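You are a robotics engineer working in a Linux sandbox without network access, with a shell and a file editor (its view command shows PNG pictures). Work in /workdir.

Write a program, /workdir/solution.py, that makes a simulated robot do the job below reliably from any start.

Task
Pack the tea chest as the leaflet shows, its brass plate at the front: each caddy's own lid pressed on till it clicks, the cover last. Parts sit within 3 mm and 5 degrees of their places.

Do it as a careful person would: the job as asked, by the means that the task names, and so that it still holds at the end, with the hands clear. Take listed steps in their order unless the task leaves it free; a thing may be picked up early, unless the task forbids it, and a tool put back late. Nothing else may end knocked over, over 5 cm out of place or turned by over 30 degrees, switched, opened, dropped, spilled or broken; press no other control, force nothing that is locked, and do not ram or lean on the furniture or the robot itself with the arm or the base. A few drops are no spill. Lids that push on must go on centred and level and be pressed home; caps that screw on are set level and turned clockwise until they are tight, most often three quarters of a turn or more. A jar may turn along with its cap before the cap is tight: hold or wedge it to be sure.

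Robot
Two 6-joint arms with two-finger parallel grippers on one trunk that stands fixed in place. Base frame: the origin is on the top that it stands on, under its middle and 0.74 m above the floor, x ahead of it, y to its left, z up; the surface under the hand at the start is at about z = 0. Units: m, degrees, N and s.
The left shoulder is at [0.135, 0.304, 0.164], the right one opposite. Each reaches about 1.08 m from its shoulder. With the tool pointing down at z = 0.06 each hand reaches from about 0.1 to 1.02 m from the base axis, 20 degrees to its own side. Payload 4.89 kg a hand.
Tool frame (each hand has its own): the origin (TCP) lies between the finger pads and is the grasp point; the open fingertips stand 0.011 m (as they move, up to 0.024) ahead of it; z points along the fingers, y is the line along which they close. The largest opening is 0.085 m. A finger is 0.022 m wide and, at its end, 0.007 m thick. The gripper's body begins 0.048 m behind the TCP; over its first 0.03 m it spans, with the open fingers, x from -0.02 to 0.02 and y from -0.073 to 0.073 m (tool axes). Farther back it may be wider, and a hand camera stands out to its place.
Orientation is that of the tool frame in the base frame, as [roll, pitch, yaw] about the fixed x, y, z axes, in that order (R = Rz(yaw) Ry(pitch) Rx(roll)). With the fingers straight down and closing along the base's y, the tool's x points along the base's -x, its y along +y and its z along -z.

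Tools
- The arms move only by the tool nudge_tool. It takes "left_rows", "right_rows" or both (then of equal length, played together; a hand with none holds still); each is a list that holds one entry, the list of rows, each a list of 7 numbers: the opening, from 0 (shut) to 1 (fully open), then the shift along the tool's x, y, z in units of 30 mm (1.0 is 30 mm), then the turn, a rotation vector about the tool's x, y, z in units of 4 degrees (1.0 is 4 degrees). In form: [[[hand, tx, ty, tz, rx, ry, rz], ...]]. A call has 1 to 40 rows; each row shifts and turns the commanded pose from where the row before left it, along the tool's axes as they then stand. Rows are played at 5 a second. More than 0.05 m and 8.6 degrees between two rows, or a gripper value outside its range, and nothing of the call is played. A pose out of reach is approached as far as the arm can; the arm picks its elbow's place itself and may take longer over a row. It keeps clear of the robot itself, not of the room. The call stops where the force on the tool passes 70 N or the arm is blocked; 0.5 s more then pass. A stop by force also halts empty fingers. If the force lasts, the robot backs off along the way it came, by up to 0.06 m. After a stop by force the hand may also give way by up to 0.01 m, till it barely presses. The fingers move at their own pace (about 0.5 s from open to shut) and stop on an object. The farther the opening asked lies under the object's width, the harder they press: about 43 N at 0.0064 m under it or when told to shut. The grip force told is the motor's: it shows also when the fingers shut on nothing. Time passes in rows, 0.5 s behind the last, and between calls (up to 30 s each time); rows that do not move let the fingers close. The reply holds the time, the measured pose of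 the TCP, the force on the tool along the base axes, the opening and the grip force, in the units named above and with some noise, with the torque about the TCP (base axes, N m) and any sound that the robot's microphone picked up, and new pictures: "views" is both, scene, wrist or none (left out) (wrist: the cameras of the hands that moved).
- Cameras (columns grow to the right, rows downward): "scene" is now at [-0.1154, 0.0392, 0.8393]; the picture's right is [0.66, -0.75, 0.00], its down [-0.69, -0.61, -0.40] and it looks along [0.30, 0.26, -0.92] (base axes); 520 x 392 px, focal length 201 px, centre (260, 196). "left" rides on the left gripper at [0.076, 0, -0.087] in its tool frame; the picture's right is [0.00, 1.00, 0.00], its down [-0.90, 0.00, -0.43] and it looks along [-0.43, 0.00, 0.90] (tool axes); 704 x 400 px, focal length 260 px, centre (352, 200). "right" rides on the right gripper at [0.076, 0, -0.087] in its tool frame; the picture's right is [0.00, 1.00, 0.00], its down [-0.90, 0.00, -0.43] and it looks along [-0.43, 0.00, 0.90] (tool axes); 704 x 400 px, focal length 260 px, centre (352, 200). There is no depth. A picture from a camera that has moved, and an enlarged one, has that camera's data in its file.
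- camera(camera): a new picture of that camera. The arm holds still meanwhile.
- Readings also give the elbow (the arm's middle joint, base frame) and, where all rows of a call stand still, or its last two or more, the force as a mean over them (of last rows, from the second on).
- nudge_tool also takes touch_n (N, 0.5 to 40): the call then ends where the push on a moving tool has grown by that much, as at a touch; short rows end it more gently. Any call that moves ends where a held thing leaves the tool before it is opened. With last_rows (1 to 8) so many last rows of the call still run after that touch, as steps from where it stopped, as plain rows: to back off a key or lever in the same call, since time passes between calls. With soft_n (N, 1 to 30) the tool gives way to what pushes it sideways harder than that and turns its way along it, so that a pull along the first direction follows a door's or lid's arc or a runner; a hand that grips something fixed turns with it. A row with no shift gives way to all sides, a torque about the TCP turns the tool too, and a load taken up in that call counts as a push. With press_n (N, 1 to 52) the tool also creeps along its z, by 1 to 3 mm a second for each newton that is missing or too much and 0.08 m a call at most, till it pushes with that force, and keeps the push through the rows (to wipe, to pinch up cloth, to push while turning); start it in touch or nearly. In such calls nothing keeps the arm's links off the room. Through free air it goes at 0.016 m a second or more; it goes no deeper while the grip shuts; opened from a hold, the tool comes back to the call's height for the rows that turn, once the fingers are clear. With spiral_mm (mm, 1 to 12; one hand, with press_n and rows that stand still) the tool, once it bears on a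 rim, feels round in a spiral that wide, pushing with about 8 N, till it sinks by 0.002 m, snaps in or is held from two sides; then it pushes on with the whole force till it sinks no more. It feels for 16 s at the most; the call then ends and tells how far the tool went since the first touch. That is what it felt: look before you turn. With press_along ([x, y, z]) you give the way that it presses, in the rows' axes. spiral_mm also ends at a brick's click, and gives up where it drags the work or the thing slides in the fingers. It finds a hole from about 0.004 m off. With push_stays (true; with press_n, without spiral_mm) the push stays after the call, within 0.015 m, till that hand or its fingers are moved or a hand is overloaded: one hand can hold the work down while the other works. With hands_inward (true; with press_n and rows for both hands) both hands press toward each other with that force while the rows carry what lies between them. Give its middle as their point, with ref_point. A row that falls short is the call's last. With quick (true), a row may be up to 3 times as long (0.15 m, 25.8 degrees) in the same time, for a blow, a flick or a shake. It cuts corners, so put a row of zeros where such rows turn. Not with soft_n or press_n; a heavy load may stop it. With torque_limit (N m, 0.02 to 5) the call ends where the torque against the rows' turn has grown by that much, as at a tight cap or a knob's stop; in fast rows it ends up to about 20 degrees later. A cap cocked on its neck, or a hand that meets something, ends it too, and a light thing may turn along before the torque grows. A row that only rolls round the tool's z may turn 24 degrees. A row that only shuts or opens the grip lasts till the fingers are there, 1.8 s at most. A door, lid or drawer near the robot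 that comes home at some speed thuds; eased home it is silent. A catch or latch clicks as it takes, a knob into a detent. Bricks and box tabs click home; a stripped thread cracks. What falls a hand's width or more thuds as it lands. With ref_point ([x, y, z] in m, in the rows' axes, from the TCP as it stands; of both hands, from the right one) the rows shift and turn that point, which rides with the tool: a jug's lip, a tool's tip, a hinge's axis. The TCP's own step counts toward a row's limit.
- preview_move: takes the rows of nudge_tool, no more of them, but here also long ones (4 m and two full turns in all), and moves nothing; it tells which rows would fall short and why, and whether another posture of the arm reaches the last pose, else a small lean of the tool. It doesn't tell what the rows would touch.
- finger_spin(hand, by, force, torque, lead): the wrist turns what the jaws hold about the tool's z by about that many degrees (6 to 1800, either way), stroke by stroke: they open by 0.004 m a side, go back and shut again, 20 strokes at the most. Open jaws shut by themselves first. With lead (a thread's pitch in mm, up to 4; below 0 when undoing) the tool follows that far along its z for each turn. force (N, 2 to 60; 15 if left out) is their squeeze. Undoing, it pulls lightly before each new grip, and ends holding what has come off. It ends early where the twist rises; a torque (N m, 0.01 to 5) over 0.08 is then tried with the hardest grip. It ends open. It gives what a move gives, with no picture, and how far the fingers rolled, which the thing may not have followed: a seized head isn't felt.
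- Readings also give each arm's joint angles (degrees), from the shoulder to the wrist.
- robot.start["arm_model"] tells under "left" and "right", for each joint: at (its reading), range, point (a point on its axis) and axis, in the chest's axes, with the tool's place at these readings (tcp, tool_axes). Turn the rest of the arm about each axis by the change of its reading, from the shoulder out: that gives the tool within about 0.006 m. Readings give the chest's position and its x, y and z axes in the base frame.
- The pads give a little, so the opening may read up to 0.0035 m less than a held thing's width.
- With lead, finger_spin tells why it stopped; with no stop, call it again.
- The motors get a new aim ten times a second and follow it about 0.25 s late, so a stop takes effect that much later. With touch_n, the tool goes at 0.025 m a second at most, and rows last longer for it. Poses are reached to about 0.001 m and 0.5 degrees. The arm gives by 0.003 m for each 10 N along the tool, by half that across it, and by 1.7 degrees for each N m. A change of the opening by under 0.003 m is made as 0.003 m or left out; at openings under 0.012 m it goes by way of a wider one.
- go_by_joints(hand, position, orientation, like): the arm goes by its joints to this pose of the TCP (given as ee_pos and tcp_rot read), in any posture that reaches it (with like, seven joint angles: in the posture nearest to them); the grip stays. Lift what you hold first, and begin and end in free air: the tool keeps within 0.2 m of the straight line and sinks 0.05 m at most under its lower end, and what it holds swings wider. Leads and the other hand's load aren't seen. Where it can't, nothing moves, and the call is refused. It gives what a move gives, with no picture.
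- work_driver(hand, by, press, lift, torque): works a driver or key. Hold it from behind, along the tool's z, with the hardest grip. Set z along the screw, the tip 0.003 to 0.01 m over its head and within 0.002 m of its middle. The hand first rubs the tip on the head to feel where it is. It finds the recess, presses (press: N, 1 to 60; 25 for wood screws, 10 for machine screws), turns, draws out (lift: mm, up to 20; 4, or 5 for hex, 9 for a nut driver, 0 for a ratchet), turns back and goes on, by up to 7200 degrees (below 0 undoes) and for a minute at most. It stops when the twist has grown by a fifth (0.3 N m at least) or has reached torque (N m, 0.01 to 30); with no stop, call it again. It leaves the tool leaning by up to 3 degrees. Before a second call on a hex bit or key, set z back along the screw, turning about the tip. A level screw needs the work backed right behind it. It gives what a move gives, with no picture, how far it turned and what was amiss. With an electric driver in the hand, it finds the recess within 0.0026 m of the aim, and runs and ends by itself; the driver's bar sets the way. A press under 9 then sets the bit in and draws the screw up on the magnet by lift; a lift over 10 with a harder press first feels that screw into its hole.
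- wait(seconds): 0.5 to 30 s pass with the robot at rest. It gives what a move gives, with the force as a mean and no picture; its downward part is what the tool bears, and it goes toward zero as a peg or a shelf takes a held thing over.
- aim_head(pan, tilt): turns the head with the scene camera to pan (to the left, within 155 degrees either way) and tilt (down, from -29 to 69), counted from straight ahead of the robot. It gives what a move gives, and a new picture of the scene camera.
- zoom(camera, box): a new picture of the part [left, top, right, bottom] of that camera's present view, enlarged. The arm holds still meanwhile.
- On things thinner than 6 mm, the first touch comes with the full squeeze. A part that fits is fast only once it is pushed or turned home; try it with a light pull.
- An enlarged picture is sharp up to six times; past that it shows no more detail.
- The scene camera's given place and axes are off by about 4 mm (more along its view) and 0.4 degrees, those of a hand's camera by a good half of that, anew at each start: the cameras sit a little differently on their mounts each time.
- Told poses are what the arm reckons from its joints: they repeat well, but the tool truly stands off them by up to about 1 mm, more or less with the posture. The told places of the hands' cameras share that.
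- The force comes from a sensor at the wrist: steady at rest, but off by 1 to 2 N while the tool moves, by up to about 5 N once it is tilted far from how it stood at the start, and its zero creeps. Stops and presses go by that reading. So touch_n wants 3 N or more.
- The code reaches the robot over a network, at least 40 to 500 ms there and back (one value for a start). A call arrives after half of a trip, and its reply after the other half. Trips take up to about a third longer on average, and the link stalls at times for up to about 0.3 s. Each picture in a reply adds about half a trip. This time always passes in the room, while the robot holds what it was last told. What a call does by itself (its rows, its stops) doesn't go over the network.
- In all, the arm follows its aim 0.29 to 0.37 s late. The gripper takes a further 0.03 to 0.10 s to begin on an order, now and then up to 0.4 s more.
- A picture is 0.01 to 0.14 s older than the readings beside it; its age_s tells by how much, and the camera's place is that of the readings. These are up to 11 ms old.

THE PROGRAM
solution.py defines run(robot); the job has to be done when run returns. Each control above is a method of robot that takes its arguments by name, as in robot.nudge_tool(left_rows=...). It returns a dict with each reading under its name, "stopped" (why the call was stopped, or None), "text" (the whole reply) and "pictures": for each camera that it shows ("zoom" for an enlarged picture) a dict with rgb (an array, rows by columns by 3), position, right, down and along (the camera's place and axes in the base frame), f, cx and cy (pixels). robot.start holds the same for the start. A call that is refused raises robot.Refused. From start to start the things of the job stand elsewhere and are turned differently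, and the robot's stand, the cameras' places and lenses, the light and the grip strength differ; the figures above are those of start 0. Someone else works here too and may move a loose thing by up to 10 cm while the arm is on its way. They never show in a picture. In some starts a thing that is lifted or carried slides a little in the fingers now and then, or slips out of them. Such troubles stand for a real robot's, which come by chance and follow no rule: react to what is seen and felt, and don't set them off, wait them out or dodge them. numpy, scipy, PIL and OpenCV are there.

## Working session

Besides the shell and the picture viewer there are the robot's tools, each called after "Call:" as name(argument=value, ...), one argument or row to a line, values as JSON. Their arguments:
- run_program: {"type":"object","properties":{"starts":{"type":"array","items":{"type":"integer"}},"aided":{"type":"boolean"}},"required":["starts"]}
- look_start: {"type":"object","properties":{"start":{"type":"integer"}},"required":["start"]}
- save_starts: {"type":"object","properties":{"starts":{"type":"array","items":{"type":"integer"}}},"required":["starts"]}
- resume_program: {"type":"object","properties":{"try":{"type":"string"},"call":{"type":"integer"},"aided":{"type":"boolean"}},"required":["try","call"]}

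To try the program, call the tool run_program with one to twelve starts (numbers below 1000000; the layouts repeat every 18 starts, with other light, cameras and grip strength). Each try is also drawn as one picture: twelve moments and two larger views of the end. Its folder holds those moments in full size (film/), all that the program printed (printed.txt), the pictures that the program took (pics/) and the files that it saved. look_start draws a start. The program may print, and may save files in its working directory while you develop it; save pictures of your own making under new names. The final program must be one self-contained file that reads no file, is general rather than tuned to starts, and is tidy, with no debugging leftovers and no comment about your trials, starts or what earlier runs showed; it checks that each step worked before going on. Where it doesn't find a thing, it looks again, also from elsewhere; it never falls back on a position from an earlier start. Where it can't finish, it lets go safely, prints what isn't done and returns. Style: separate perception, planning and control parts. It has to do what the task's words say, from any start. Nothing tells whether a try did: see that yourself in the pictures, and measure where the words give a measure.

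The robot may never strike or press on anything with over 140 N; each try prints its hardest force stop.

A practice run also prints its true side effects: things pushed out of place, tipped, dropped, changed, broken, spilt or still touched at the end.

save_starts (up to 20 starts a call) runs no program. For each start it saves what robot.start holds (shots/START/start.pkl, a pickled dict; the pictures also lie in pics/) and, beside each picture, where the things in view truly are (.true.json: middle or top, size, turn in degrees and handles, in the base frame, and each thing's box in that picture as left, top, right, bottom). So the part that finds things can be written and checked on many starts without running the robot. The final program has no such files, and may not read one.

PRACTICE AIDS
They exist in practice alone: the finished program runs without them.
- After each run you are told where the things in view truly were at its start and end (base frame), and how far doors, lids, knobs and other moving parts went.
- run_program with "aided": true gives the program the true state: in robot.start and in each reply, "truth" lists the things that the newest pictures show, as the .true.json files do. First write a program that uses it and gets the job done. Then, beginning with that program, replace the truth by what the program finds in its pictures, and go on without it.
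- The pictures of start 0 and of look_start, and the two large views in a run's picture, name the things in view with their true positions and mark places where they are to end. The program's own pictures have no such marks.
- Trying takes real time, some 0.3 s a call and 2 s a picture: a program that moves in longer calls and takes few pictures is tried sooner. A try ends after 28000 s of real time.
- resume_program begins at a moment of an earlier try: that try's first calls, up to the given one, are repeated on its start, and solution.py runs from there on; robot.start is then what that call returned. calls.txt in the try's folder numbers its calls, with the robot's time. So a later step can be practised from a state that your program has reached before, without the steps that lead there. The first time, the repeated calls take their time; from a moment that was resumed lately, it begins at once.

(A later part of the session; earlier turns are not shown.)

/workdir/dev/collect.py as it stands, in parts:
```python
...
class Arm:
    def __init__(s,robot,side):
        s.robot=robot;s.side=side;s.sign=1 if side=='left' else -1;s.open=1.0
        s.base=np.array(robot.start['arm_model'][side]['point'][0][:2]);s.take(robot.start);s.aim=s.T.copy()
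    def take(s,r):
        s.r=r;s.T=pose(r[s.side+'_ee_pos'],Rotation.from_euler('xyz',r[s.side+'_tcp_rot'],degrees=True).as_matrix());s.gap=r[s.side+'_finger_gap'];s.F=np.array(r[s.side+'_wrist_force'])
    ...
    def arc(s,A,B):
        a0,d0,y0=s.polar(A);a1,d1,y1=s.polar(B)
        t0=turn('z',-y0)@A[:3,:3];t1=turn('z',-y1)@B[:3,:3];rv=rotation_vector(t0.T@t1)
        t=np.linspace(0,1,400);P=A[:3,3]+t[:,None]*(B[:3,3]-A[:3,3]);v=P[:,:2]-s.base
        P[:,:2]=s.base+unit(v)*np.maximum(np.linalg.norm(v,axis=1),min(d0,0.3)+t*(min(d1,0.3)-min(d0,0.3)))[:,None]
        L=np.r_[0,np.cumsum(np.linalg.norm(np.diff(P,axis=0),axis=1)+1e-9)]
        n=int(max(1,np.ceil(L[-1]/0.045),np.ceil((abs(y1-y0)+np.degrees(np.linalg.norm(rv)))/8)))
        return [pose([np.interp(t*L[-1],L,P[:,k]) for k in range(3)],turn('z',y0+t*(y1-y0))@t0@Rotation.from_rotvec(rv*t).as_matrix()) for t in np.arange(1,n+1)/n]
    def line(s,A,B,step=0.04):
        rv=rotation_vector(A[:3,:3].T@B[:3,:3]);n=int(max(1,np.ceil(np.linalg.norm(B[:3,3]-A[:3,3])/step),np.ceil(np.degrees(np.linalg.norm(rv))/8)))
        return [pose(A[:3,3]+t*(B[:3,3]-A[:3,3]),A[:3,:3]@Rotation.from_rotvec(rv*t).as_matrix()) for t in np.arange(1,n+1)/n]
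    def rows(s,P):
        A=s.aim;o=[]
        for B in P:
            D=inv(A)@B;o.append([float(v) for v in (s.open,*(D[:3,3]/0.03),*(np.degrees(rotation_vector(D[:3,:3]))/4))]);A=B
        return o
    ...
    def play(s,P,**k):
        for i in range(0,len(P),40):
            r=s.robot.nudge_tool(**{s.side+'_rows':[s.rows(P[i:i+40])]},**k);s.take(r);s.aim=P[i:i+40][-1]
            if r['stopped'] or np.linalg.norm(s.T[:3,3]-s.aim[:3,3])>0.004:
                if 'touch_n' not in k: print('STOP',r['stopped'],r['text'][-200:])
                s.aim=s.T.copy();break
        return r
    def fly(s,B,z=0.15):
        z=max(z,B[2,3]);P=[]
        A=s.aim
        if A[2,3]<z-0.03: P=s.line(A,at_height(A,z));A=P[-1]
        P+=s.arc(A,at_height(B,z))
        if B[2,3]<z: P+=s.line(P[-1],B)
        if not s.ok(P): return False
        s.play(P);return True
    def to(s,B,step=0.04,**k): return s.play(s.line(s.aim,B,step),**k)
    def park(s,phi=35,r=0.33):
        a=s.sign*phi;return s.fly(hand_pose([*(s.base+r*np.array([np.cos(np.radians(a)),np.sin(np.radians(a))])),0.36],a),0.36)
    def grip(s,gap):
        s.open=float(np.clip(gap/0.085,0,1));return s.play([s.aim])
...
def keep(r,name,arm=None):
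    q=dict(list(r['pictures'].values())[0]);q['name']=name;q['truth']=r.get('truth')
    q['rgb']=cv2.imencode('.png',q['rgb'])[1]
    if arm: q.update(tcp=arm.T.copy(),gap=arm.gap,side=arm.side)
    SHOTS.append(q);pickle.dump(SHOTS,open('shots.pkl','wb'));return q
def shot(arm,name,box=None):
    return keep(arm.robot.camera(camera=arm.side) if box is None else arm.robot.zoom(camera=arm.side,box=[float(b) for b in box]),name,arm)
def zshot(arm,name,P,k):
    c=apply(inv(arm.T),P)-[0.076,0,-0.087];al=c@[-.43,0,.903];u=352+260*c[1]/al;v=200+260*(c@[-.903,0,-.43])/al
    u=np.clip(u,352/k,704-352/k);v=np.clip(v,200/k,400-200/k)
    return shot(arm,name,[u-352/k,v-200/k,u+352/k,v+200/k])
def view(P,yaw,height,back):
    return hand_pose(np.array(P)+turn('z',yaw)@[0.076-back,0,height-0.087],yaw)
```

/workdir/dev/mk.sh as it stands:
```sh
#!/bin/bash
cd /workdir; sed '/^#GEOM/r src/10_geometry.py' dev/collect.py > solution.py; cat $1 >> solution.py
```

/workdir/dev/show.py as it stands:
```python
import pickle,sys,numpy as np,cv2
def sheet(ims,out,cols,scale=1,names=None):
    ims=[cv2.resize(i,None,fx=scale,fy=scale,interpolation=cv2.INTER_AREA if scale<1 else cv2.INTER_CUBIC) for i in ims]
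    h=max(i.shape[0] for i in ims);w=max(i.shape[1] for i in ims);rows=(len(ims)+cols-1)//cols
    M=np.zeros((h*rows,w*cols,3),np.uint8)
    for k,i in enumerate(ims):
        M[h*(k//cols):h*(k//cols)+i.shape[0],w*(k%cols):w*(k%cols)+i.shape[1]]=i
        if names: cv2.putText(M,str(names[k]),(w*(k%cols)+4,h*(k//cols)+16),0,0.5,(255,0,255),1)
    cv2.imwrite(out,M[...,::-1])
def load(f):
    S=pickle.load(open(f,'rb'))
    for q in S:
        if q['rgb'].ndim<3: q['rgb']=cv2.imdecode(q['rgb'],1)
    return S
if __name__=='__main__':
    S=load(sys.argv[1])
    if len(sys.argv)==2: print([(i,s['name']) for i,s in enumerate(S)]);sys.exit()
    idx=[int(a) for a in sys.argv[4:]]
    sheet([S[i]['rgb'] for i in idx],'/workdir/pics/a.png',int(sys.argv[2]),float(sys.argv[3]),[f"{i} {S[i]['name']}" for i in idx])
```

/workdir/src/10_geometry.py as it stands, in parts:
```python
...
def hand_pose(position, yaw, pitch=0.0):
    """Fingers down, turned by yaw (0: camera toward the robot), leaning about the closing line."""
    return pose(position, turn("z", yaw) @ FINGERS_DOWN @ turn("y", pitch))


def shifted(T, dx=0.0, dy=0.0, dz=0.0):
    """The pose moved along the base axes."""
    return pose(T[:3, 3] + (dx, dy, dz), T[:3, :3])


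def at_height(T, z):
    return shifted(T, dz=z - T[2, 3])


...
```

View /workdir/pics/a.png

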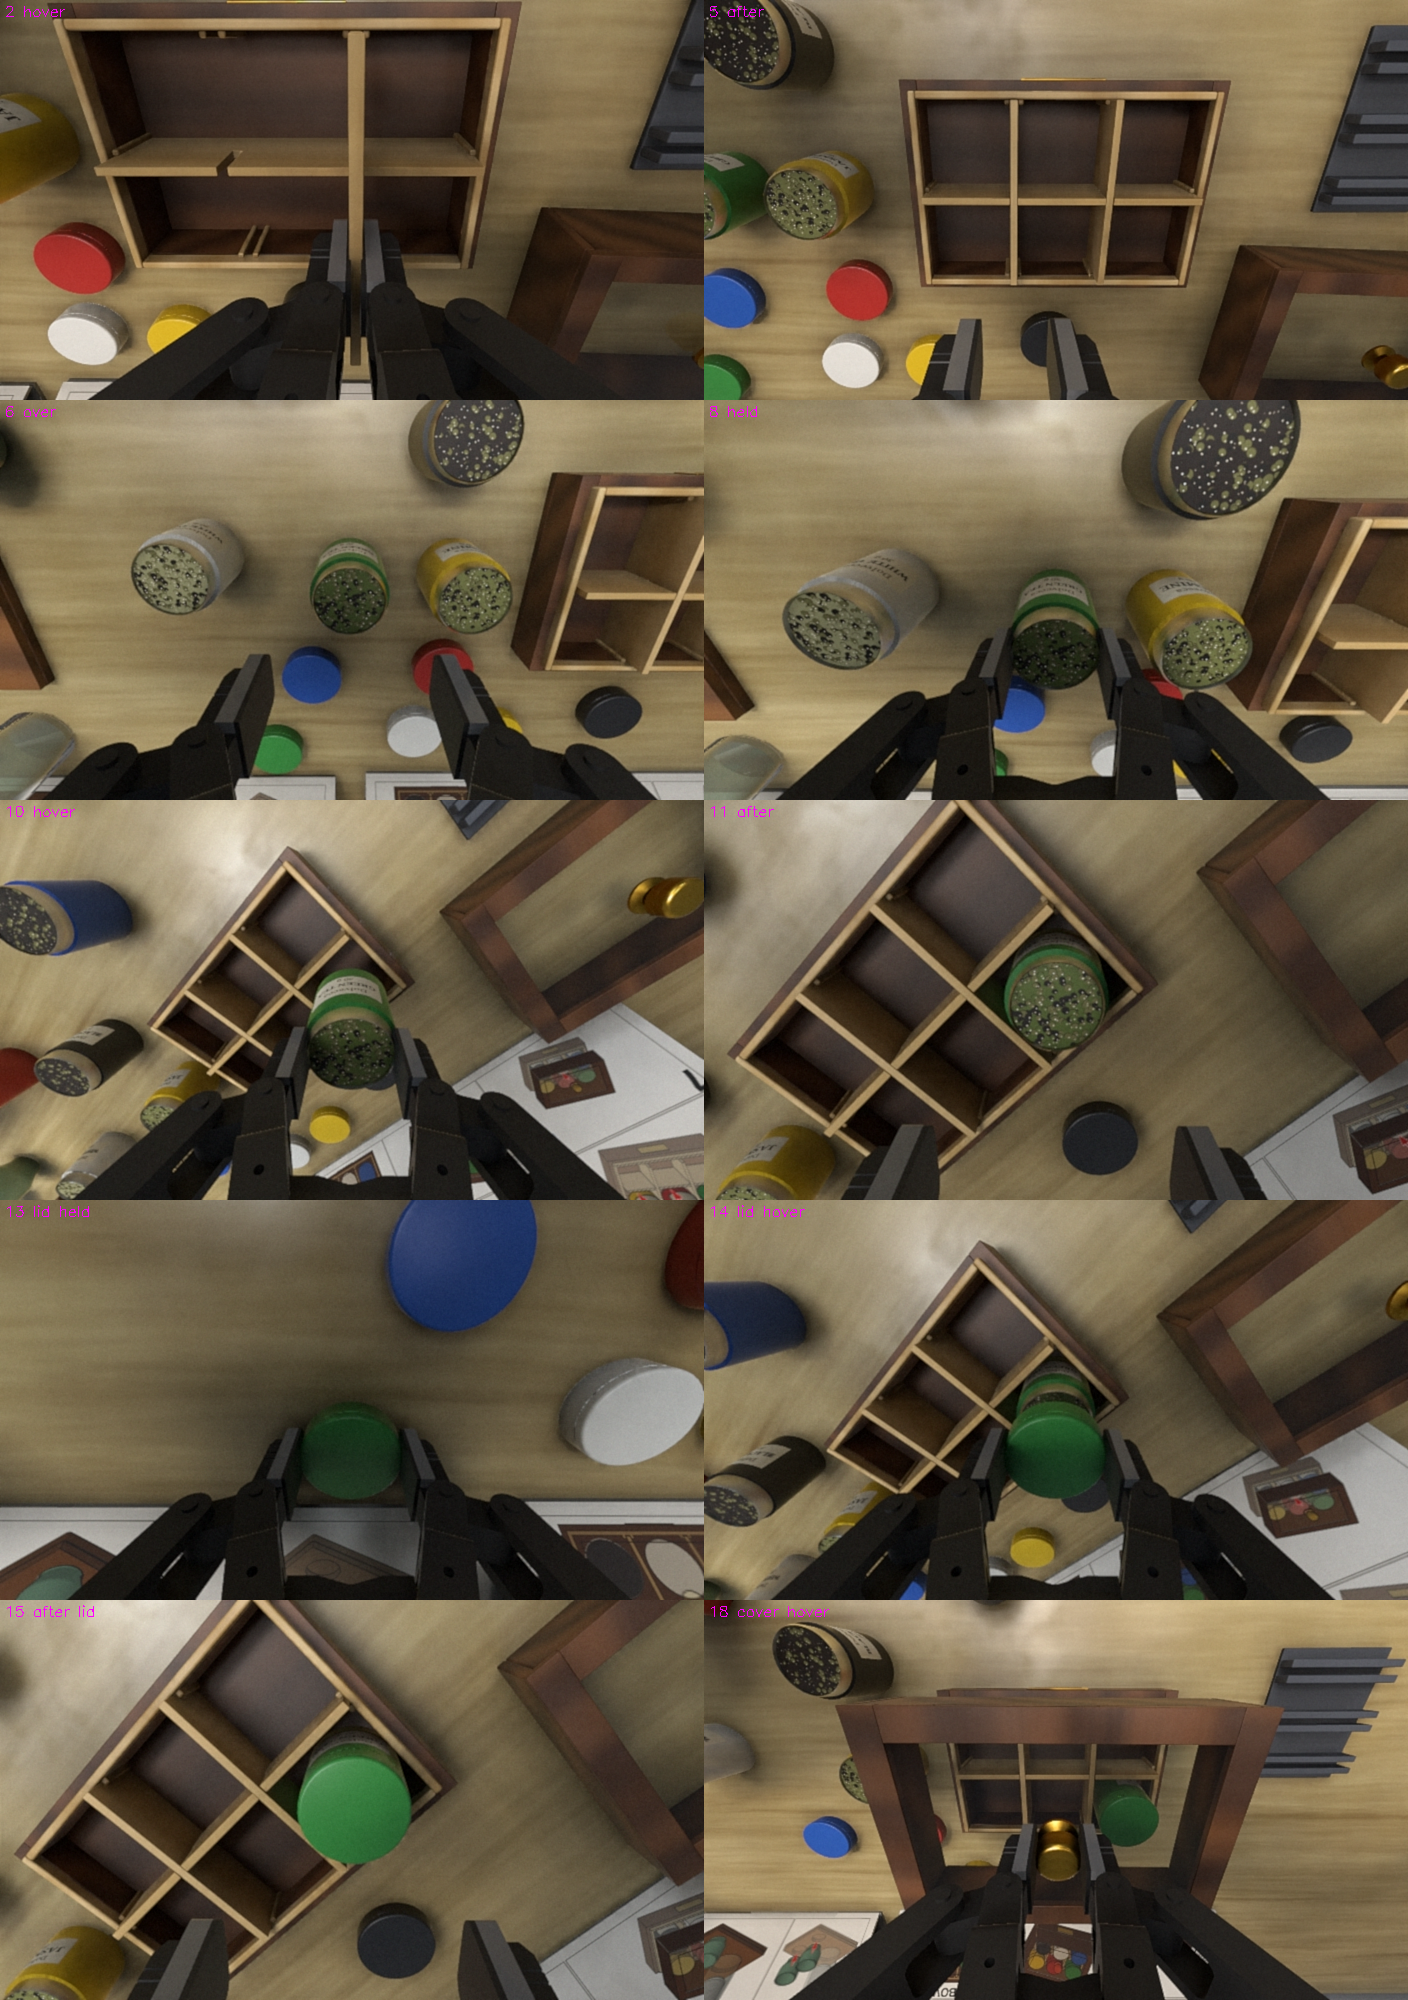

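```bash
cd /workdir; grep -n -E ' (204|205|199|200)\.[0-9] s' runs/014_start4/calls.txt
cat > dev/run_lid.py <<'E'
def extra(r):
    return ' | '.join(l for l in r['text'].split('\n') if not re.match(r'(left|right|chest|head|time)[_ :]',l))
def say(A,tag,r=None):
    r=r or A.r
    print(tag,np.round(A.T[:3,3]*1000,1),'F',A.F,'M',r[A.side+'_wrist_torque'],'gap',A.gap,r[A.side+'_grasp_force'],'t',r['time'],r['stopped'] or '',extra(r),[k for k in r if not re.match(r'(left|right|chest|head|time)',k)])
def run(robot):
    R=Arm(robot,'right');R.open=0
    q=[0.316,0.043]
    for z in np.r_[0.09,np.arange(0.085,0.072,-0.001)]:
        B=hand_pose([*q,z],-45)
        r=robot.nudge_tool(right_rows=[R.rows([B,B,B])]);R.aim=B;R.take(r);say(R,f'z{z:.3f}')
    R.to(shifted(R.aim,dz=0.008));R.grip(0.058);R.to(hand_pose([*q,0.12],-45));R.grip(0)
    R.to(hand_pose([*q,0.10],-45));say(R,'shut over')
    R.play([R.aim]*8,press_n=45);say(R,'press')
    R.to(hand_pose([*q,0.13],-45));r=robot.nudge_tool(right_rows=[R.rows([R.aim])],views='wrist');print([t for t in r['truth'] if 'green' in t['name']])
E
python3 - <<'E'
import re
s=open('/workdir/dev/collect.py').read()
s=s.replace("s.base=np.array(robot.start['arm_model'][side]['point'][0][:2])","s.base=np.array([0.06,0.42*s.sign])")
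open('/workdir/dev/collect.py','w').write(s)
E
dev/mk.sh dev/run_lid.py
```

```text
138:138 199.8 s nudge_tool
139:139 200.1 s camera
140:140 200.7 s preview_move
141:141 204.7 s nudge_tool
142:142 205.0 s camera
```

Call:
resume_program(
  try="014_start4",
  call=141,
  aided=true,
)

```text
start 4: the program ran to its end; ended at 242 s after 23 calls; force stops 0; side effects: none; picture: runs/015_start4/film.png
truly, at the start (base frame, m): long divider middle [0.287, 0.22, 0.026], turned -90.0 degrees; short divider middle [0.247, 0.22, 0.026], turned -90.0 degrees; short divider middle [0.207, 0.22, 0.026], turned -90.0 degrees; green tea caddy middle [0.285, -0.24, 0.03], turned -86.0 degrees; red tea caddy middle [0.141, -0.29, 0.03], turned -101.0 degrees; yellow tea caddy middle [0.285, -0.168, 0.03], turned -99.0 degrees; blue tea caddy middle [0.135, -0.069, 0.03], turned -78.0 degrees; white tea caddy middle [0.273, -0.34, 0.03], turned -104.0 degrees; black tea caddy middle [0.2, -0.18, 0.03], turned -121.0 degrees; chest cover middle [0.4, 0.222, 0.037], turned -92.0 degrees; green caddy lid middle [0.456, -0.308, 0.008], turned -89.0 degrees; red caddy lid middle [0.366, -0.166, 0.008], turned -91.0 degrees; yellow caddy lid middle [0.436, -0.112, 0.008], turned -81.0 degrees; blue caddy lid middle [0.373, -0.271, 0.008], turned -87.0 degrees; white caddy lid middle [0.435, -0.183, 0.008], turned -99.0 degrees; black caddy lid middle [0.413, -0.015, 0.008], turned -71.0 degrees
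truly, at the end (base frame, m): long divider middle [0.285, -0.015, 0.03], turned -90.0 degrees; short divider middle [0.285, 0.014, 0.03], turned 180.0 degrees; short divider middle [0.285, -0.044, 0.03], turned 180.0 degrees; green tea caddy middle [0.318, 0.044, 0.038], turned -126.0 degrees; red tea caddy middle [0.141, -0.29, 0.03], turned -101.0 degrees; yellow tea caddy middle [0.285, -0.168, 0.03], turned -99.0 degrees; blue tea caddy middle [0.135, -0.069, 0.03], turned -78.0 degrees; white tea caddy middle [0.273, -0.34, 0.03], turned -104.0 degrees; black tea caddy middle [0.2, -0.18, 0.03], turned -121.0 degrees; chest cover middle [0.4, 0.222, 0.037], turned -92.0 degrees; green caddy lid middle [0.318, 0.044, 0.066], turned -134.0 degrees; red caddy lid middle [0.366, -0.166, 0.008], turned -91.0 degrees; yellow caddy lid middle [0.436, -0.112, 0.008], turned -81.0 degrees; blue caddy lid middle [0.373, -0.271, 0.008], turned -87.0 degrees; white caddy lid middle [0.435, -0.183, 0.008], turned -99.0 degrees; black caddy lid middle [0.413, -0.015, 0.008], turned -71.0 degrees
02, -0.06, -0.02] gap 0.048 34.9 t 209.5   ['stopped', 'text', 'truth', 'pictures']
z0.083 [316.1  43.3  83.5] F [-0.2  0.3  2.3] M [-0.03, -0.07, -0.01] gap 0.048 34.2 t 211.2   ['stopped', 'text', 'truth', 'pictures']
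z0.082 [316.2  43.4  83.4] F [-0.5 -0.3  5.3] M [0.0, -0.04, -0.01] gap 0.048 35.1 t 212.9   ['stopped', 'text', 'truth', 'pictures']
z0.081 [316.2  43.5  83.4] F [-0.6  0.1  5.4] M [-0.03, -0.08, -0.02] gap 0.048 34.4 t 214.5   ['stopped', 'text', 'truth', 'pictures']
z0.080 [316.4  43.6  83.4] F [-1.1 -0.6  7.8] M [-0.04, -0.04, -0.01] gap 0.048 35.6 t 216.1   ['stopped', 'text', 'truth', 'pictures']
z0.079 [316.5  43.4  83.3] F [-1.2  0.8 10.2] M [-0.04, -0.04, -0.02] gap 0.048 35.1 t 217.7   ['stopped', 'text', 'truth', 'pictures']
z0.078 [316.7  43.8  83.2] F [-2.1 -1.2 12.9] M [-0.08, -0.04, -0.01] gap 0.048 34.5 t 219.3   ['stopped', 'text', 'truth', 'pictures']
z0.077 [316.9  43.7  83.2] F [-2.  -0.1 15.1] M [-0.03, -0.02, -0.02] gap 0.048 35.4 t 221.0   ['stopped', 'text', 'truth', 'pictures']
z0.076 [316.7  43.8  83.1] F [-0.5 -0.1 17.1] M [-0.08, -0.06, -0.02] gap 0.048 34.7 t 222.7   ['stopped', 'text', 'truth', 'pictures']
z0.075 [316.6  43.7  82.2] F [-1.  -0.8 17.5] M [-0.03, 0.0, -0.02] gap 0.048 34.8 t 224.3  heard: snap ['stopped', 'text', 'heard', 'truth', 'pictures']
z0.074 [316.9  43.8  82.2] F [-2.2 -0.5 20.1] M [-0.08, 0.05, -0.03] gap 0.048 34.8 t 226.0   ['stopped', 'text', 'truth', 'pictures']
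z0.073 [316.8  44.   81.5] F [-0.6 -1.1 20.3] M [-0.07, 0.03, -0.03] gap 0.048 34.9 t 227.6   ['stopped', 'text', 'truth', 'pictures']
z0.072 [316.9  44.3  80.8] F [-0.6 -1.2 20.6] M [-0.08, 0.0, -0.05] gap 0.048 34.4 t 229.3   ['stopped', 'text', 'truth', 'pictures']
shut over [316.3  43.  100.3] F [0.6 0.3 0.3] M [-0.05, 0.1, -0.02] gap 0.0 27.0 t 236.4   ['stopped', 'text', 'truth', 'pictures']
press [316.8  43.8  97. ] F [-4.4 -5.4 44.3] M [-0.2, 0.08, -0.03] gap 0.0 24.8 t 239.1   ['stopped', 'text', 'truth', 'pictures']
STOP None 9]
right joints allow a turn about the tool's z of: [80.0, -260.0]
chest position: [0.0001, -0.0001, 0.164]
chest axes: [[1.0, 0.0, 0.0], [0.0, 1.0, 0.0], [0.0, 0.0, 1.0]]
head pan, tilt: [-9.2, 64.4]
[{'name': 'green tea caddy', 'centre': [0.318, 0.044, 0.038], 'size': [0.048, 0.048, 0.06], 'yaw': -126.0, 'tilt': 0, 'foot_top_z': [0.008, 0.068]}, {'name': 'green caddy lid', 'centre': [0.318, 0.044, 0.066], 'size': [0.048, 0.048, 0.015], 'yaw': -134.0, 'tilt': 0, 'foot_top_z': [0.058, 0.073]}]
```

View /workdir/runs/014_start4/film.png

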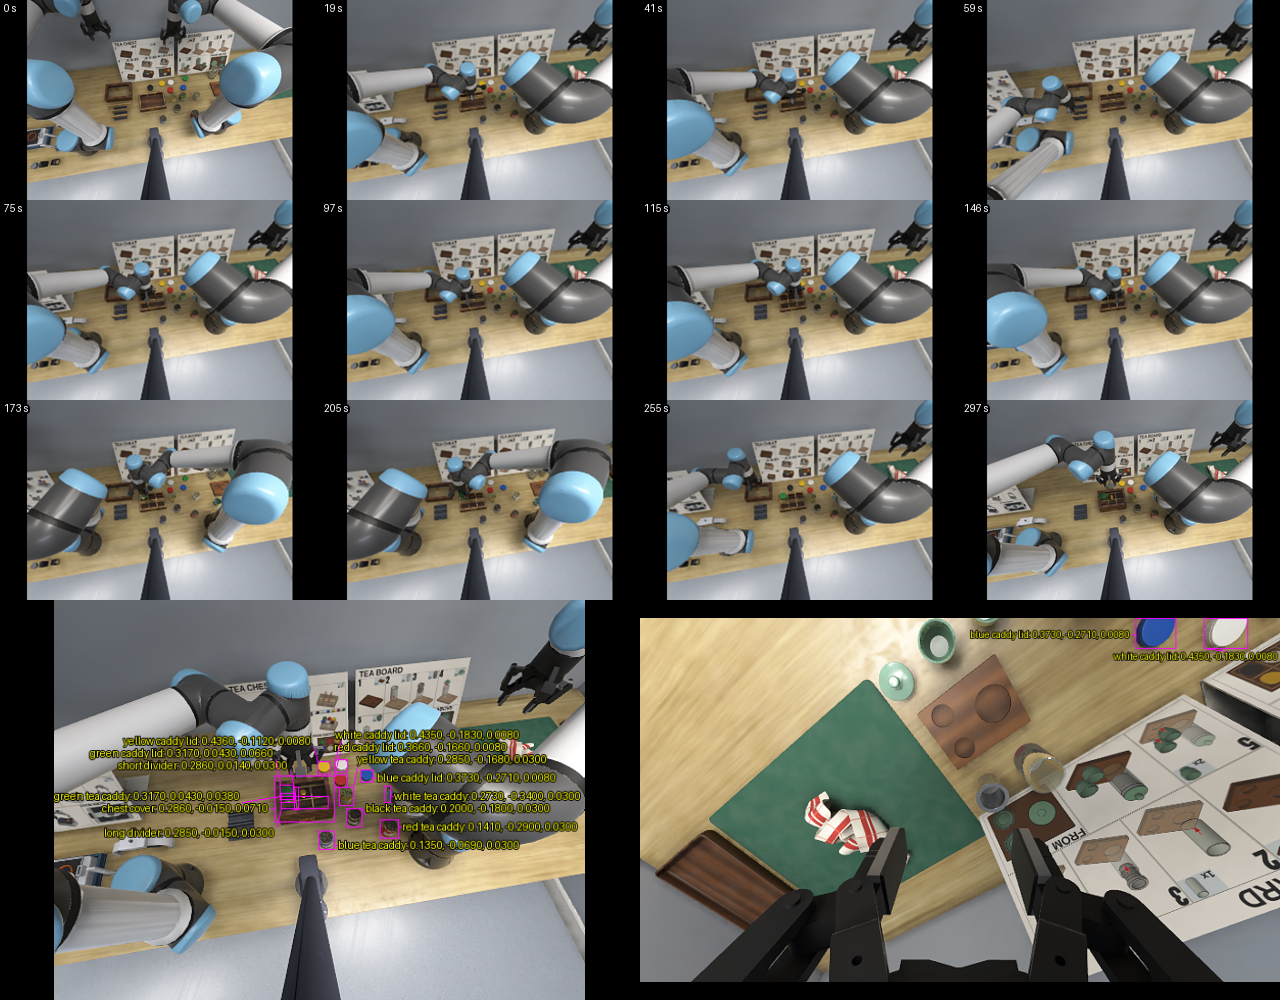

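```bash
cd /workdir; ls runs/014_start4/film runs/014_start4/pics | head -40
```

```text
runs/014_start4/film:
00_0s.png
01_19s.png
02_41s.png
03_59s.png
04_75s.png
05_97s.png
06_115s.png
07_146s.png
08_173s.png
09_205s.png
10_255s.png
11_297s.png

runs/014_start4/pics:
000_left.json
000_left.png
000_right.json
000_right.png
000_scene.json
000_scene.png
015_zoom.json
015_zoom.png
046_zoom.json
046_zoom.png
056_zoom.json
056_zoom.png
087_zoom.json
087_zoom.png
098_zoom.json
098_zoom.png
127_zoom.json
127_zoom.png
133_zoom.json
133_zoom.png
135_right.json
135_right.png
138_right.json
138_right.png
141_right.json
```

```bash
cd /workdir; cat > dev/run_collect.py <<'E'
def polar(A,phi,r,z=0.36):
    a=A.sign*phi;return hand_pose([*(A.base+r*np.array([np.cos(np.radians(a)),np.sin(np.radians(a))])),z],a)
def swing(A,p0,p1):
    P=[polar(A,p,0.33 if p<=35 else 0.28) for p in np.linspace(p0,p1,int(abs(p1-p0)/7)+2)[1:]]
    Q=[];B=A.aim
    for p in P: Q+=A.line(B,p);B=p
    ok=A.ok(Q)
    if ok: A.play(Q)
    else: print('no swing',A.why)
def run(robot):
    L=Arm(robot,'left');R=Arm(robot,'right');T={}
    def note(q):
        for t in q['truth']: T[t['name']+(str(t['centre'][0]) if 'short' in t['name'] else '')]=t
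    note(robot.start)
    assert L.park() and R.park()
    ld=T['long divider']['centre'];C=[ld[0],ld[1]-0.235,0.04]
    f=robot.start['pictures']['scene']['f']
    d=np.array([C[0]+0.29,C[1]+0.035,0.133])-[-0.1,0,0.84]
    r=robot.aim_head(pan=float(np.degrees(np.arctan2(d[1],d[0]))),tilt=float(np.degrees(np.arctan2(-d[2],np.hypot(*d[:2])))))
    k=1150/f;note(keep(robot.zoom(camera='scene',box=[260-260/k,196-196/k,260+260/k,196+196/k]),'leaflet'))
    for A,ys in ((R,(-0.2,)),(L,(0.62,0.2))):
        for y in ys:
            for x in (0.2,0.34):
                if A.fly(hand_pose([x,y,0.36],0)): note(shot(A,f'survey{x},{y}',[138,0,566,243]))
                else: print('no survey',x,y,A.why)
        if A is R: R.park()
    for yaw in (0,-70,-140,70):
        if L.fly(view(C,yaw,0.24,0.07),0.2): note(zshot(L,f'Lchest{yaw}',C,2.0))
        else: print('no chest',yaw)
    for nm,P,yaws in (('rack',[ld[0]-0.04,ld[1],0.048],(0,90,-90)),('cover',[*T['chest cover']['centre'][:2],0.05],(0,))):
        for yaw in yaws:
            if L.fly(view(P,yaw,0.2,0.06),0.2): note(zshot(L,f'{nm}{yaw}',P,1.6))
            else: print('no',nm,yaw)
    L.park()
    B=C[1]>0.2
    if B: swing(L,35,140)
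    for yaw in (0,70,140,-70):
        if R.fly(view(C,yaw,0.24,0.07),0.2): note(zshot(R,f'Rchest{yaw}',C,2.0))
        else: print('no R chest',yaw)
    def reach(A,P):
        a=np.degrees(np.arctan2(*(P[:2]-A.base)[::-1]));o=[]
        for dy,p in ((0,0),(90,0),(-90,0),(180,0),(0,-10),(0,-20),(0,-30),(180,10),(180,20),(180,30)):
            G=hand_pose([*P[:2],0.073],a+dy,p);H=at_height(G,0.16)
            if A.ok(A.arc(A.aim,H)+[G]): o.append((dy,p))
        return o
    hard=[]
    for nm in sorted(T):
        if 'caddy' not in nm: continue
        P=np.array(T[nm]['centre'])
        if np.linalg.norm(P[:2]-R.base)<0.215: hard.append(nm);continue
        for yaw in (0,45,-45,90,-90):
            if R.fly(view(P,yaw,0.185,0.076),0.17): note(zshot(R,nm,P,2.0));break
        else: print('no',nm)
    R.park()
    if hard:
        for nm in hard: P=np.array(T[nm]['centre']);print('R',nm,P[:2],round(np.linalg.norm(P[:2]-R.base),3),reach(R,P))
        swing(R,35,140)
        for nm in hard: P=np.array(T[nm]['centre']);print('L',nm,reach(L,P))
    pickle.dump(T,open('truth.pkl','wb'))
E
dev/mk.sh dev/run_collect.py; python3 -c "
import numpy as np
from scipy.spatial.transform import Rotation
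print((np.diag([-1.,1,-1])@Rotation.from_euler('y',20,degrees=True).as_matrix())[:,2])"
```

```text
[-0.34202014  0.         -0.93969262]
```

Call:
run_program(
  starts=[0,3],
  aided=true,
)

```text
start 0: the program ran to its end; ended at 112 s after 86 calls; force stops 0; side effects: none; picture: runs/016_start0/film.png
truly, at the start (base frame, m): long divider middle [0.237, 0.62, 0.026], turned -90.0 degrees; short divider middle [0.197, 0.62, 0.026], turned -90.0 degrees; short divider middle [0.157, 0.62, 0.026], turned -90.0 degrees; green tea caddy middle [0.223, 0.137, 0.03], turned -2.0 degrees; red tea caddy middle [0.061, 0.156, 0.03], turned 16.0 degrees; yellow tea caddy middle [0.242, 0.204, 0.03], turned -90.0 degrees; blue tea caddy middle [0.101, 0.233, 0.03], turned -81.0 degrees; white tea caddy middle [0.183, 0.057, 0.03], turned -105.0 degrees; black tea caddy middle [0.135, 0.147, 0.03], turned -99.0 degrees; chest cover middle [0.339, 0.668, 0.037], turned -96.0 degrees; green caddy lid middle [0.288, 0.023, 0.008], turned -91.0 degrees; red caddy lid middle [0.31, 0.221, 0.008], turned -100.0 degrees; yellow caddy lid middle [0.374, 0.298, 0.008], turned -9.0 degrees; blue caddy lid middle [0.38, 0.133, 0.008], turned -95.0 degrees; white caddy lid middle [0.392, 0.22, 0.008], turned -87.0 degrees; black caddy lid middle [0.374, 0.388, 0.008], turned -83.0 degrees
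truly, at the end (base frame, m): long divider middle [0.237, 0.62, 0.026], turned -90.0 degrees; green tea caddy middle [0.223, 0.137, 0.03], turned -2.0 degrees; red tea caddy middle [0.061, 0.156, 0.03], turned 16.0 degrees; yellow tea caddy middle [0.242, 0.204, 0.03], turned -90.0 degrees; blue tea caddy middle [0.101, 0.233, 0.03], turned -81.0 degrees; white tea caddy middle [0.183, 0.057, 0.03], turned -105.0 degrees; black tea caddy middle [0.1, 0.098, 0.03], turned -97.0 degrees; chest cover middle [0.339, 0.668, 0.037], turned -96.0 degrees; green caddy lid middle [0.288, 0.023, 0.008], turned -91.0 degrees; red caddy lid middle [0.31, 0.221, 0.008], turned -100.0 degrees; yellow caddy lid middle [0.374, 0.298, 0.008], turned -9.0 degrees; blue caddy lid middle [0.38, 0.133, 0.008], turned -95.0 degrees; white caddy lid middle [0.392, 0.22, 0.008], turned -87.0 degrees; black caddy lid middle [0.374, 0.388, 0.008], turned -83.0 degrees
no chest -70
no chest -140
no rack 0
no rack 90
no rack -90
no cover 0
no R chest 0
no R chest 70
no R chest 140
no R chest -70
no black caddy lid

start 3: the program ran to its end; ended at 110 s after 138 calls; force stops 0; side effects: none; picture: runs/016_start3/film.png
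truly, at the start (base frame, m): long divider middle [0.287, 0.22, 0.026], turned -90.0 degrees; short divider middle [0.247, 0.22, 0.026], turned -90.0 degrees; short divider middle [0.207, 0.22, 0.026], turned -90.0 degrees; green tea caddy middle [0.292, -0.246, 0.03], turned -93.0 degrees; red tea caddy middle [0.114, -0.221, 0.03], turned -59.0 degrees; yellow tea caddy middle [0.293, -0.151, 0.03], turned -89.0 degrees; blue tea caddy middle [0.148, -0.084, 0.03], turned -125.0 degrees; white tea caddy middle [0.192, -0.337, 0.03], turned -92.0 degrees; black tea caddy middle [0.206, -0.162, 0.03], turned -106.0 degrees; chest cover middle [0.394, 0.247, 0.037], turned -82.0 degrees; green caddy lid middle [0.356, -0.374, 0.008], turned -74.0 degrees; red caddy lid middle [0.364, -0.178, 0.008], turned -91.0 degrees; yellow caddy lid middle [0.43, -0.1, 0.008], turned -98.0 degrees; blue caddy lid middle [0.366, -0.298, 0.008], turned -72.0 degrees; white caddy lid middle [0.442, -0.217, 0.008], turned -91.0 degrees; black caddy lid middle [0.403, 0.06, 0.008], turned -62.0 degrees
truly, at the end (base frame, m): long divider middle [0.287, 0.22, 0.026], turned -90.0 degrees; short divider middle [0.247, 0.22, 0.026], turned -90.0 degrees; short divider middle [0.207, 0.22, 0.026], turned -90.0 degrees; green tea caddy middle [0.292, -0.246, 0.03], turned -93.0 degrees; red tea caddy middle [0.114, -0.221, 0.03], turned -59.0 degrees; yellow tea caddy middle [0.293, -0.151, 0.03], turned -89.0 degrees; blue tea caddy middle [0.148, -0.084, 0.03], turned -125.0 degrees; white tea caddy middle [0.192, -0.337, 0.03], turned -92.0 degrees; black tea caddy middle [0.206, -0.162, 0.03], turned -106.0 degrees; chest cover middle [0.394, 0.247, 0.037], turned -82.0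 degrees; green caddy lid middle [0.356, -0.374, 0.008], turned -74.0 degrees; red caddy lid middle [0.364, -0.178, 0.008], turned -91.0 degrees; yellow caddy lid middle [0.43, -0.1, 0.008], turned -98.0 degrees; blue caddy lid middle [0.366, -0.298, 0.008], turned -72.0 degrees; white caddy lid middle [0.442, -0.217, 0.008], turned -91.0 degrees; black caddy lid middle [0.403, 0.06, 0.008], turned -62.0 degrees
R red tea caddy [ 0.114 -0.221] 0.206 [(0, 0), (90, 0), (-90, 0), (180, 0)]
R white tea caddy [ 0.192 -0.337] 0.156 []
L red tea caddy [(0, 0), (90, 0), (-90, 0), (180, 0), (0, -10), (0, -20), (0, -30), (180, 10), (180, 20), (180, 30)]
L white tea caddy [(0, 0), (-90, 0), (180, 0), (0, -10), (0, -20), (0, -30), (180, 10), (180, 20), (180, 30)]
```

```bash
cd /workdir; cat runs/016_start0/calls.txt | tr '\n' ';' | cut -c1-2500; python3 dev/show.py runs/016_start0/shots.pkl
```

```text
1 0.3 s preview_move;2 3.0 s nudge_tool;3 3.4 s preview_move;4 8.4 s nudge_tool;5 10.1 s aim_head;6 10.7 s zoom;7 11.3 s preview_move;8 14.6 s nudge_tool;9 15.0 s zoom;10 15.7 s preview_move;11 17.6 s nudge_tool;12 18.0 s zoom;13 18.6 s preview_move;14 21.7 s nudge_tool;15 22.2 s preview_move;16 24.3 s nudge_tool;17 24.8 s zoom;18 25.4 s preview_move;19 27.3 s nudge_tool;20 27.7 s zoom;21 28.3 s preview_move;22 31.6 s nudge_tool;23 32.0 s zoom;24 32.7 s preview_move;25 34.5 s nudge_tool;26 35.0 s zoom;27 35.6 s preview_move;28 38.1 s nudge_tool;29 38.5 s zoom;30 39.1 s preview_move;31 39.6 s preview_move;32 40.0 s preview_move;33 43.1 s nudge_tool;34 43.5 s zoom;35 44.1 s preview_move;36 44.5 s preview_move;37 45.0 s preview_move;38 45.4 s preview_move;39 45.8 s preview_move;40 49.1 s nudge_tool;41 49.5 s preview_move;42 54.0 s nudge_tool;43 54.4 s preview_move;44 54.8 s preview_move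;45 55.2 s preview_move;46 55.6 s preview_move;47 56.1 s preview_move;48 56.5 s preview_move;49 56.9 s preview_move;50 57.3 s preview_move;51 57.7 s preview_move;52 58.1 s preview_move;53 63.5 s nudge_tool;54 63.9 s zoom;55 64.5 s preview_move;56 67.7 s nudge_tool;57 68.1 s zoom;58 68.7 s preview_move;59 72.0 s nudge_tool;60 72.5 s zoom;61 73.1 s preview_move;62 76.4 s nudge_tool;63 76.8 s zoom;64 77.4 s preview_move;65 79.9 s nudge_tool;66 80.4 s zoom;67 81.0 s preview_move;68 83.5 s nudge_tool;69 83.9 s zoom;70 84.6 s preview_move;71 87.7 s nudge_tool;72 88.1 s zoom;73 88.7 s preview_move;74 92.2 s nudge_tool;75 92.6 s zoom;76 93.3 s preview_move;77 96.3 s nudge_tool;78 96.8 s zoom;79 97.4 s preview_move;80 100.7 s nudge_tool;81 101.2 s zoom;82 101.8 s preview_move;83 104.5 s nudge_tool;84 105.0 s zoom;85 105.6 s preview_move;86 111.7 s nudge_tool;
[(0, 'leaflet'), (1, 'survey0.2,-0.2'), (2, 'survey0.34,-0.2'), (3, 'survey0.2,0.62'), (4, 'survey0.34,0.62'), (5, 'survey0.2,0.2'), (6, 'survey0.34,0.2'), (7, 'Lchest0'), (8, 'Lchest70'), (9, 'black tea caddy'), (10, 'blue caddy lid'), (11, 'blue tea caddy'), (12, 'green caddy lid'), (13, 'green tea caddy'), (14, 'red caddy lid'), (15, 'red tea caddy'), (16, 'white caddy lid'), (17, 'white tea caddy'), (18, 'yellow caddy lid'), (19, 'yellow tea caddy')]
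```

View /workdir/runs/016_start0/film.png

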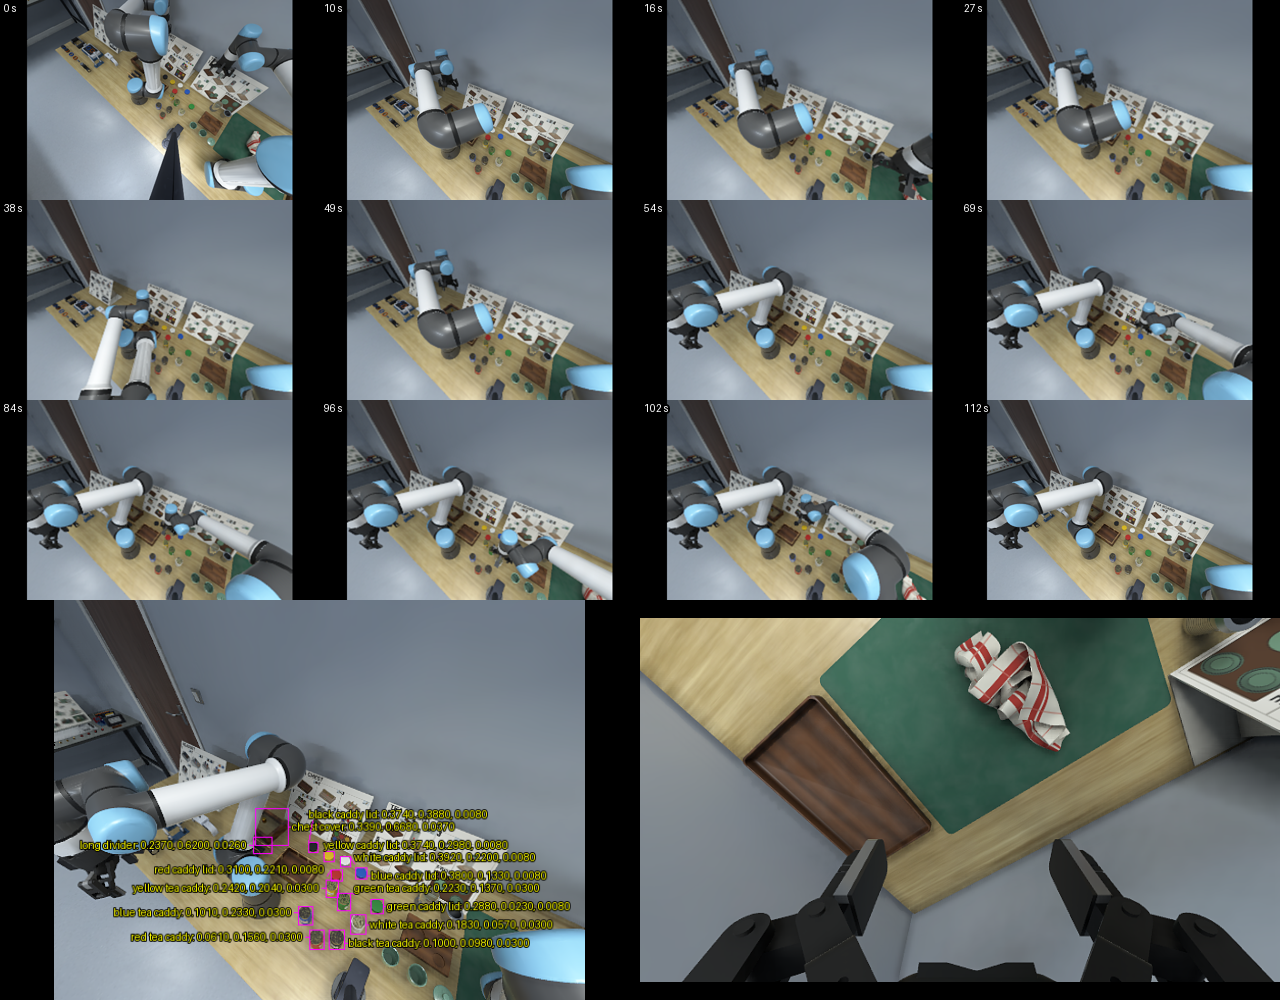

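```bash
cd /workdir; python3 - <<'E'
import pickle,numpy as np
for s in range(18):
    d=pickle.load(open(f'shots/{s}/start.pkl','rb'))
    m=d['arm_model'];p=d['pictures']
    print(s,np.round(m['left']['point'][0],4),np.round(m['right']['point'][0],4),[round(p[c]['f'],1) for c in ('scene','left','right')],p['left']['cx'],p['left']['cy'],p['left']['rgb'].shape,d['left_ee_pos'],d['right_ee_pos'],d['left_tcp_rot'],d['right_tcp_rot'])
print(p['left'].keys(),p['left']['position'],p['left']['down'],p['left']['along'])
E
python3 - <<'E'
import sys;sys.path.insert(0,'/workdir/dev')
from show import *
S=load('/workdir/runs/016_start0/shots.pkl')
for q in S: print(q['name'],[t['centre'] for t in q['truth'] if t['name']=='black tea caddy'])
E
```

```text
0 [0.06 0.42 0.  ] [ 0.06 -0.42  0.  ] [200.9, 260.3, 260.3] 352.0 200.0 (400, 704, 3) [0.5337, 0.5656, 0.2741] [0.4736, 0.0326, 0.2688] [-179.9, 0.0, 180.0] [-179.9, 0.0, -180.0]
1 [0.06 0.42 0.  ] [ 0.06 -0.42  0.  ] [231.1, 260.3, 260.3] 352.0 200.0 (400, 704, 3) [0.3112, 0.7837, 0.2888] [0.5128, -0.2818, 0.2715] [180.0, 0.0, -180.0] [-180.0, 0.0, -180.0]
2 [0.06 0.42 0.  ] [ 0.06 -0.42  0.  ] [227.5, 260.3, 260.3] 352.0 200.0 (400, 704, 3) [0.3723, 0.5149, 0.3187] [0.3831, 0.0646, 0.3038] [-179.9, -0.1, -179.9] [180.0, 0.0, 180.0]
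3 [0.06 0.42 0.  ] [ 0.06 -0.42  0.  ] [209.3, 260.3, 260.3] 352.0 200.0 (400, 704, 3) [0.5599, 0.285, 0.2776] [0.5857, -0.2393, 0.2789] [180.0, 0.0, -180.0] [180.0, 0.1, 180.0]
4 [0.06 0.42 0.  ] [ 0.06 -0.42  0.  ] [241.4, 260.3, 260.3] 352.0 200.0 (400, 704, 3) [0.6015, 0.2369, 0.3366] [0.5294, -0.187, 0.3073] [179.9, 0.1, -180.0] [-179.9, 0.1, -179.9]
5 [0.06 0.42 0.  ] [ 0.06 -0.42  0.  ] [193.8, 260.3, 260.3] 352.0 200.0 (400, 704, 3) [0.622, 0.2693, 0.3433] [0.5867, -0.255, 0.3202] [180.0, 0.0, -180.0] [-180.0, 0.0, -180.0]
6 [0.06 0.42 0.  ] [ 0.06 -0.42  0.  ] [212.1, 260.3, 260.3] 352.0 200.0 (400, 704, 3) [0.5368, 0.1627, 0.268] [0.5285, -0.1884, 0.2751] [-180.0, 0.0, -180.0] [-180.0, 0.0, -180.0]
7 [0.06 0.42 0.  ] [ 0.06 -0.42  0.  ] [246.9, 260.3, 260.3] 352.0 200.0 (400, 704, 3) [0.3094, 0.7819, 0.2848] [0.4725, 0.0438, 0.3016] [180.0, 0.0, -180.0] [180.0, 0.0, -179.9]
8 [0.06 0.42 0.  ] [ 0.06 -0.42  0.  ] [264.8, 260.3, 260.3] 352.0 200.0 (400, 704, 3) [0.5222, 0.2948, 0.3118] [0.5482, -0.1182, 0.2612] [180.0, 0.0, 180.0] [180.0, 0.1, -179.8]
9 [0.06 0.42 0.  ] [ 0.06 -0.42  0.  ] [267.4, 260.3, 260.3] 352.0 200.0 (400, 704, 3) [0.2976, 0.7717, 0.2727] [0.3886, 0.0122, 0.3433] [180.0, 0.0, 180.0] [180.0, 0.1, -180.0]
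10 [0.06 0.42 0.  ] [ 0.06 -0.42  0.  ] [195.4, 260.3, 260.3] 352.0 200.0 (400, 704, 3) [0.6439, 0.3417, 0.2489] [0.5186, -0.2135, 0.3262] [180.0, 0.0, 180.0] [180.0, 0.1, -179.9]
11 [0.06 0.42 0.  ] [ 0.06 -0.42  0.  ] [195.4, 260.3, 260.3] 352.0 200.0 (400, 704, 3) [0.5671, 0.3709, 0.26] [0.6375, -0.2157, 0.247] [180.0, 0.1, -180.0] [180.0, 0.0, 180.0]
12 [0.06 0.42 0.  ] [ 0.06 -0.42  0.  ] [203.0, 260.3, 260.3] 352.0 200.0 (400, 704, 3) [0.4572, 0.326, 0.3314] [0.4662, -0.0898, 0.3462] [180.0, 0.1, 180.0] [-180.0, 0.0, 180.0]
13 [0.06 0.42 0.  ] [ 0.06 -0.42  0.  ] [236.8, 260.3, 260.3] 352.0 200.0 (400, 704, 3) [0.2978, 0.7718, 0.2939] [0.4717, 0.0537, 0.2893] [-180.0, 0.0, 180.0] [180.0, 0.0, 180.0]
14 [0.06 0.42 0.  ] [ 0.06 -0.42  0.  ] [263.6, 260.3, 260.3] 352.0 200.0 (400, 704, 3) [0.5765, 0.3262, 0.2655] [0.5212, -0.2066, 0.249] [180.0, 0.0, 180.0] [-179.9, -0.1, -180.0]
15 [0.06 0.42 0.  ] [ 0.06 -0.42  0.  ] [199.9, 260.3, 260.3] 352.0 200.0 (400, 704, 3) [0.5005, 0.2526, 0.3035] [0.5447, -0.1342, 0.2556] [180.0, 0.0, 179.9] [-180.0, 0.0, -180.0]
16 [0.06 0.42 0.  ] [ 0.06 -0.42  0.  ] [207.0, 260.3, 260.3] 352.0 200.0 (400, 704, 3) [0.5247, 0.1987, 0.2721] [0.5299, -0.1846, 0.2632] [-180.0, -0.1, -179.9] [180.0, 0.0, 180.0]
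17 [0.06 0.42 0.  ] [ 0.06 -0.42  0.  ] [205.3, 260.3, 260.3] 352.0 200.0 (400, 704, 3) [0.6194, 0.2369, 0.2847] [0.6163, -0.2113, 0.2482] [-180.0, 0.0, -180.0] [180.0, 0.0, 180.0]
dict_keys(['position', 'right', 'down', 'along', 'f', 'cx', 'cy', 'age_s', 'rgb']) [0.5437 0.2359 0.3727] [0.9039 0.0013 0.4279] [ 0.4279  0.001  -0.9039]
leaflet [[0.135, 0.147, 0.03]]
survey0.2,-0.2 [[0.135, 0.147, 0.03]]
survey0.34,-0.2 [[0.135, 0.147, 0.03]]
survey0.2,0.62 [[0.135, 0.147, 0.03]]
survey0.34,0.62 [[0.135, 0.147, 0.03]]
survey0.2,0.2 [[0.135, 0.147, 0.03]]
survey0.34,0.2 [[0.135, 0.147, 0.03]]
Lchest0 [[0.135, 0.147, 0.03]]
Lchest70 [[0.135, 0.147, 0.03]]
black tea caddy [[0.1, 0.098, 0.03]]
blue caddy lid [[0.1, 0.098, 0.03]]
blue tea caddy [[0.1, 0.098, 0.03]]
green caddy lid [[0.1, 0.098, 0.03]]
green tea caddy [[0.1, 0.098, 0.03]]
red caddy lid [[0.1, 0.098, 0.03]]
red tea caddy [[0.1, 0.098, 0.03]]
white caddy lid [[0.1, 0.098, 0.03]]
white tea caddy [[0.1, 0.098, 0.03]]
yellow caddy lid [[0.1, 0.098, 0.03]]
yellow tea caddy [[0.1, 0.098, 0.03]]
```

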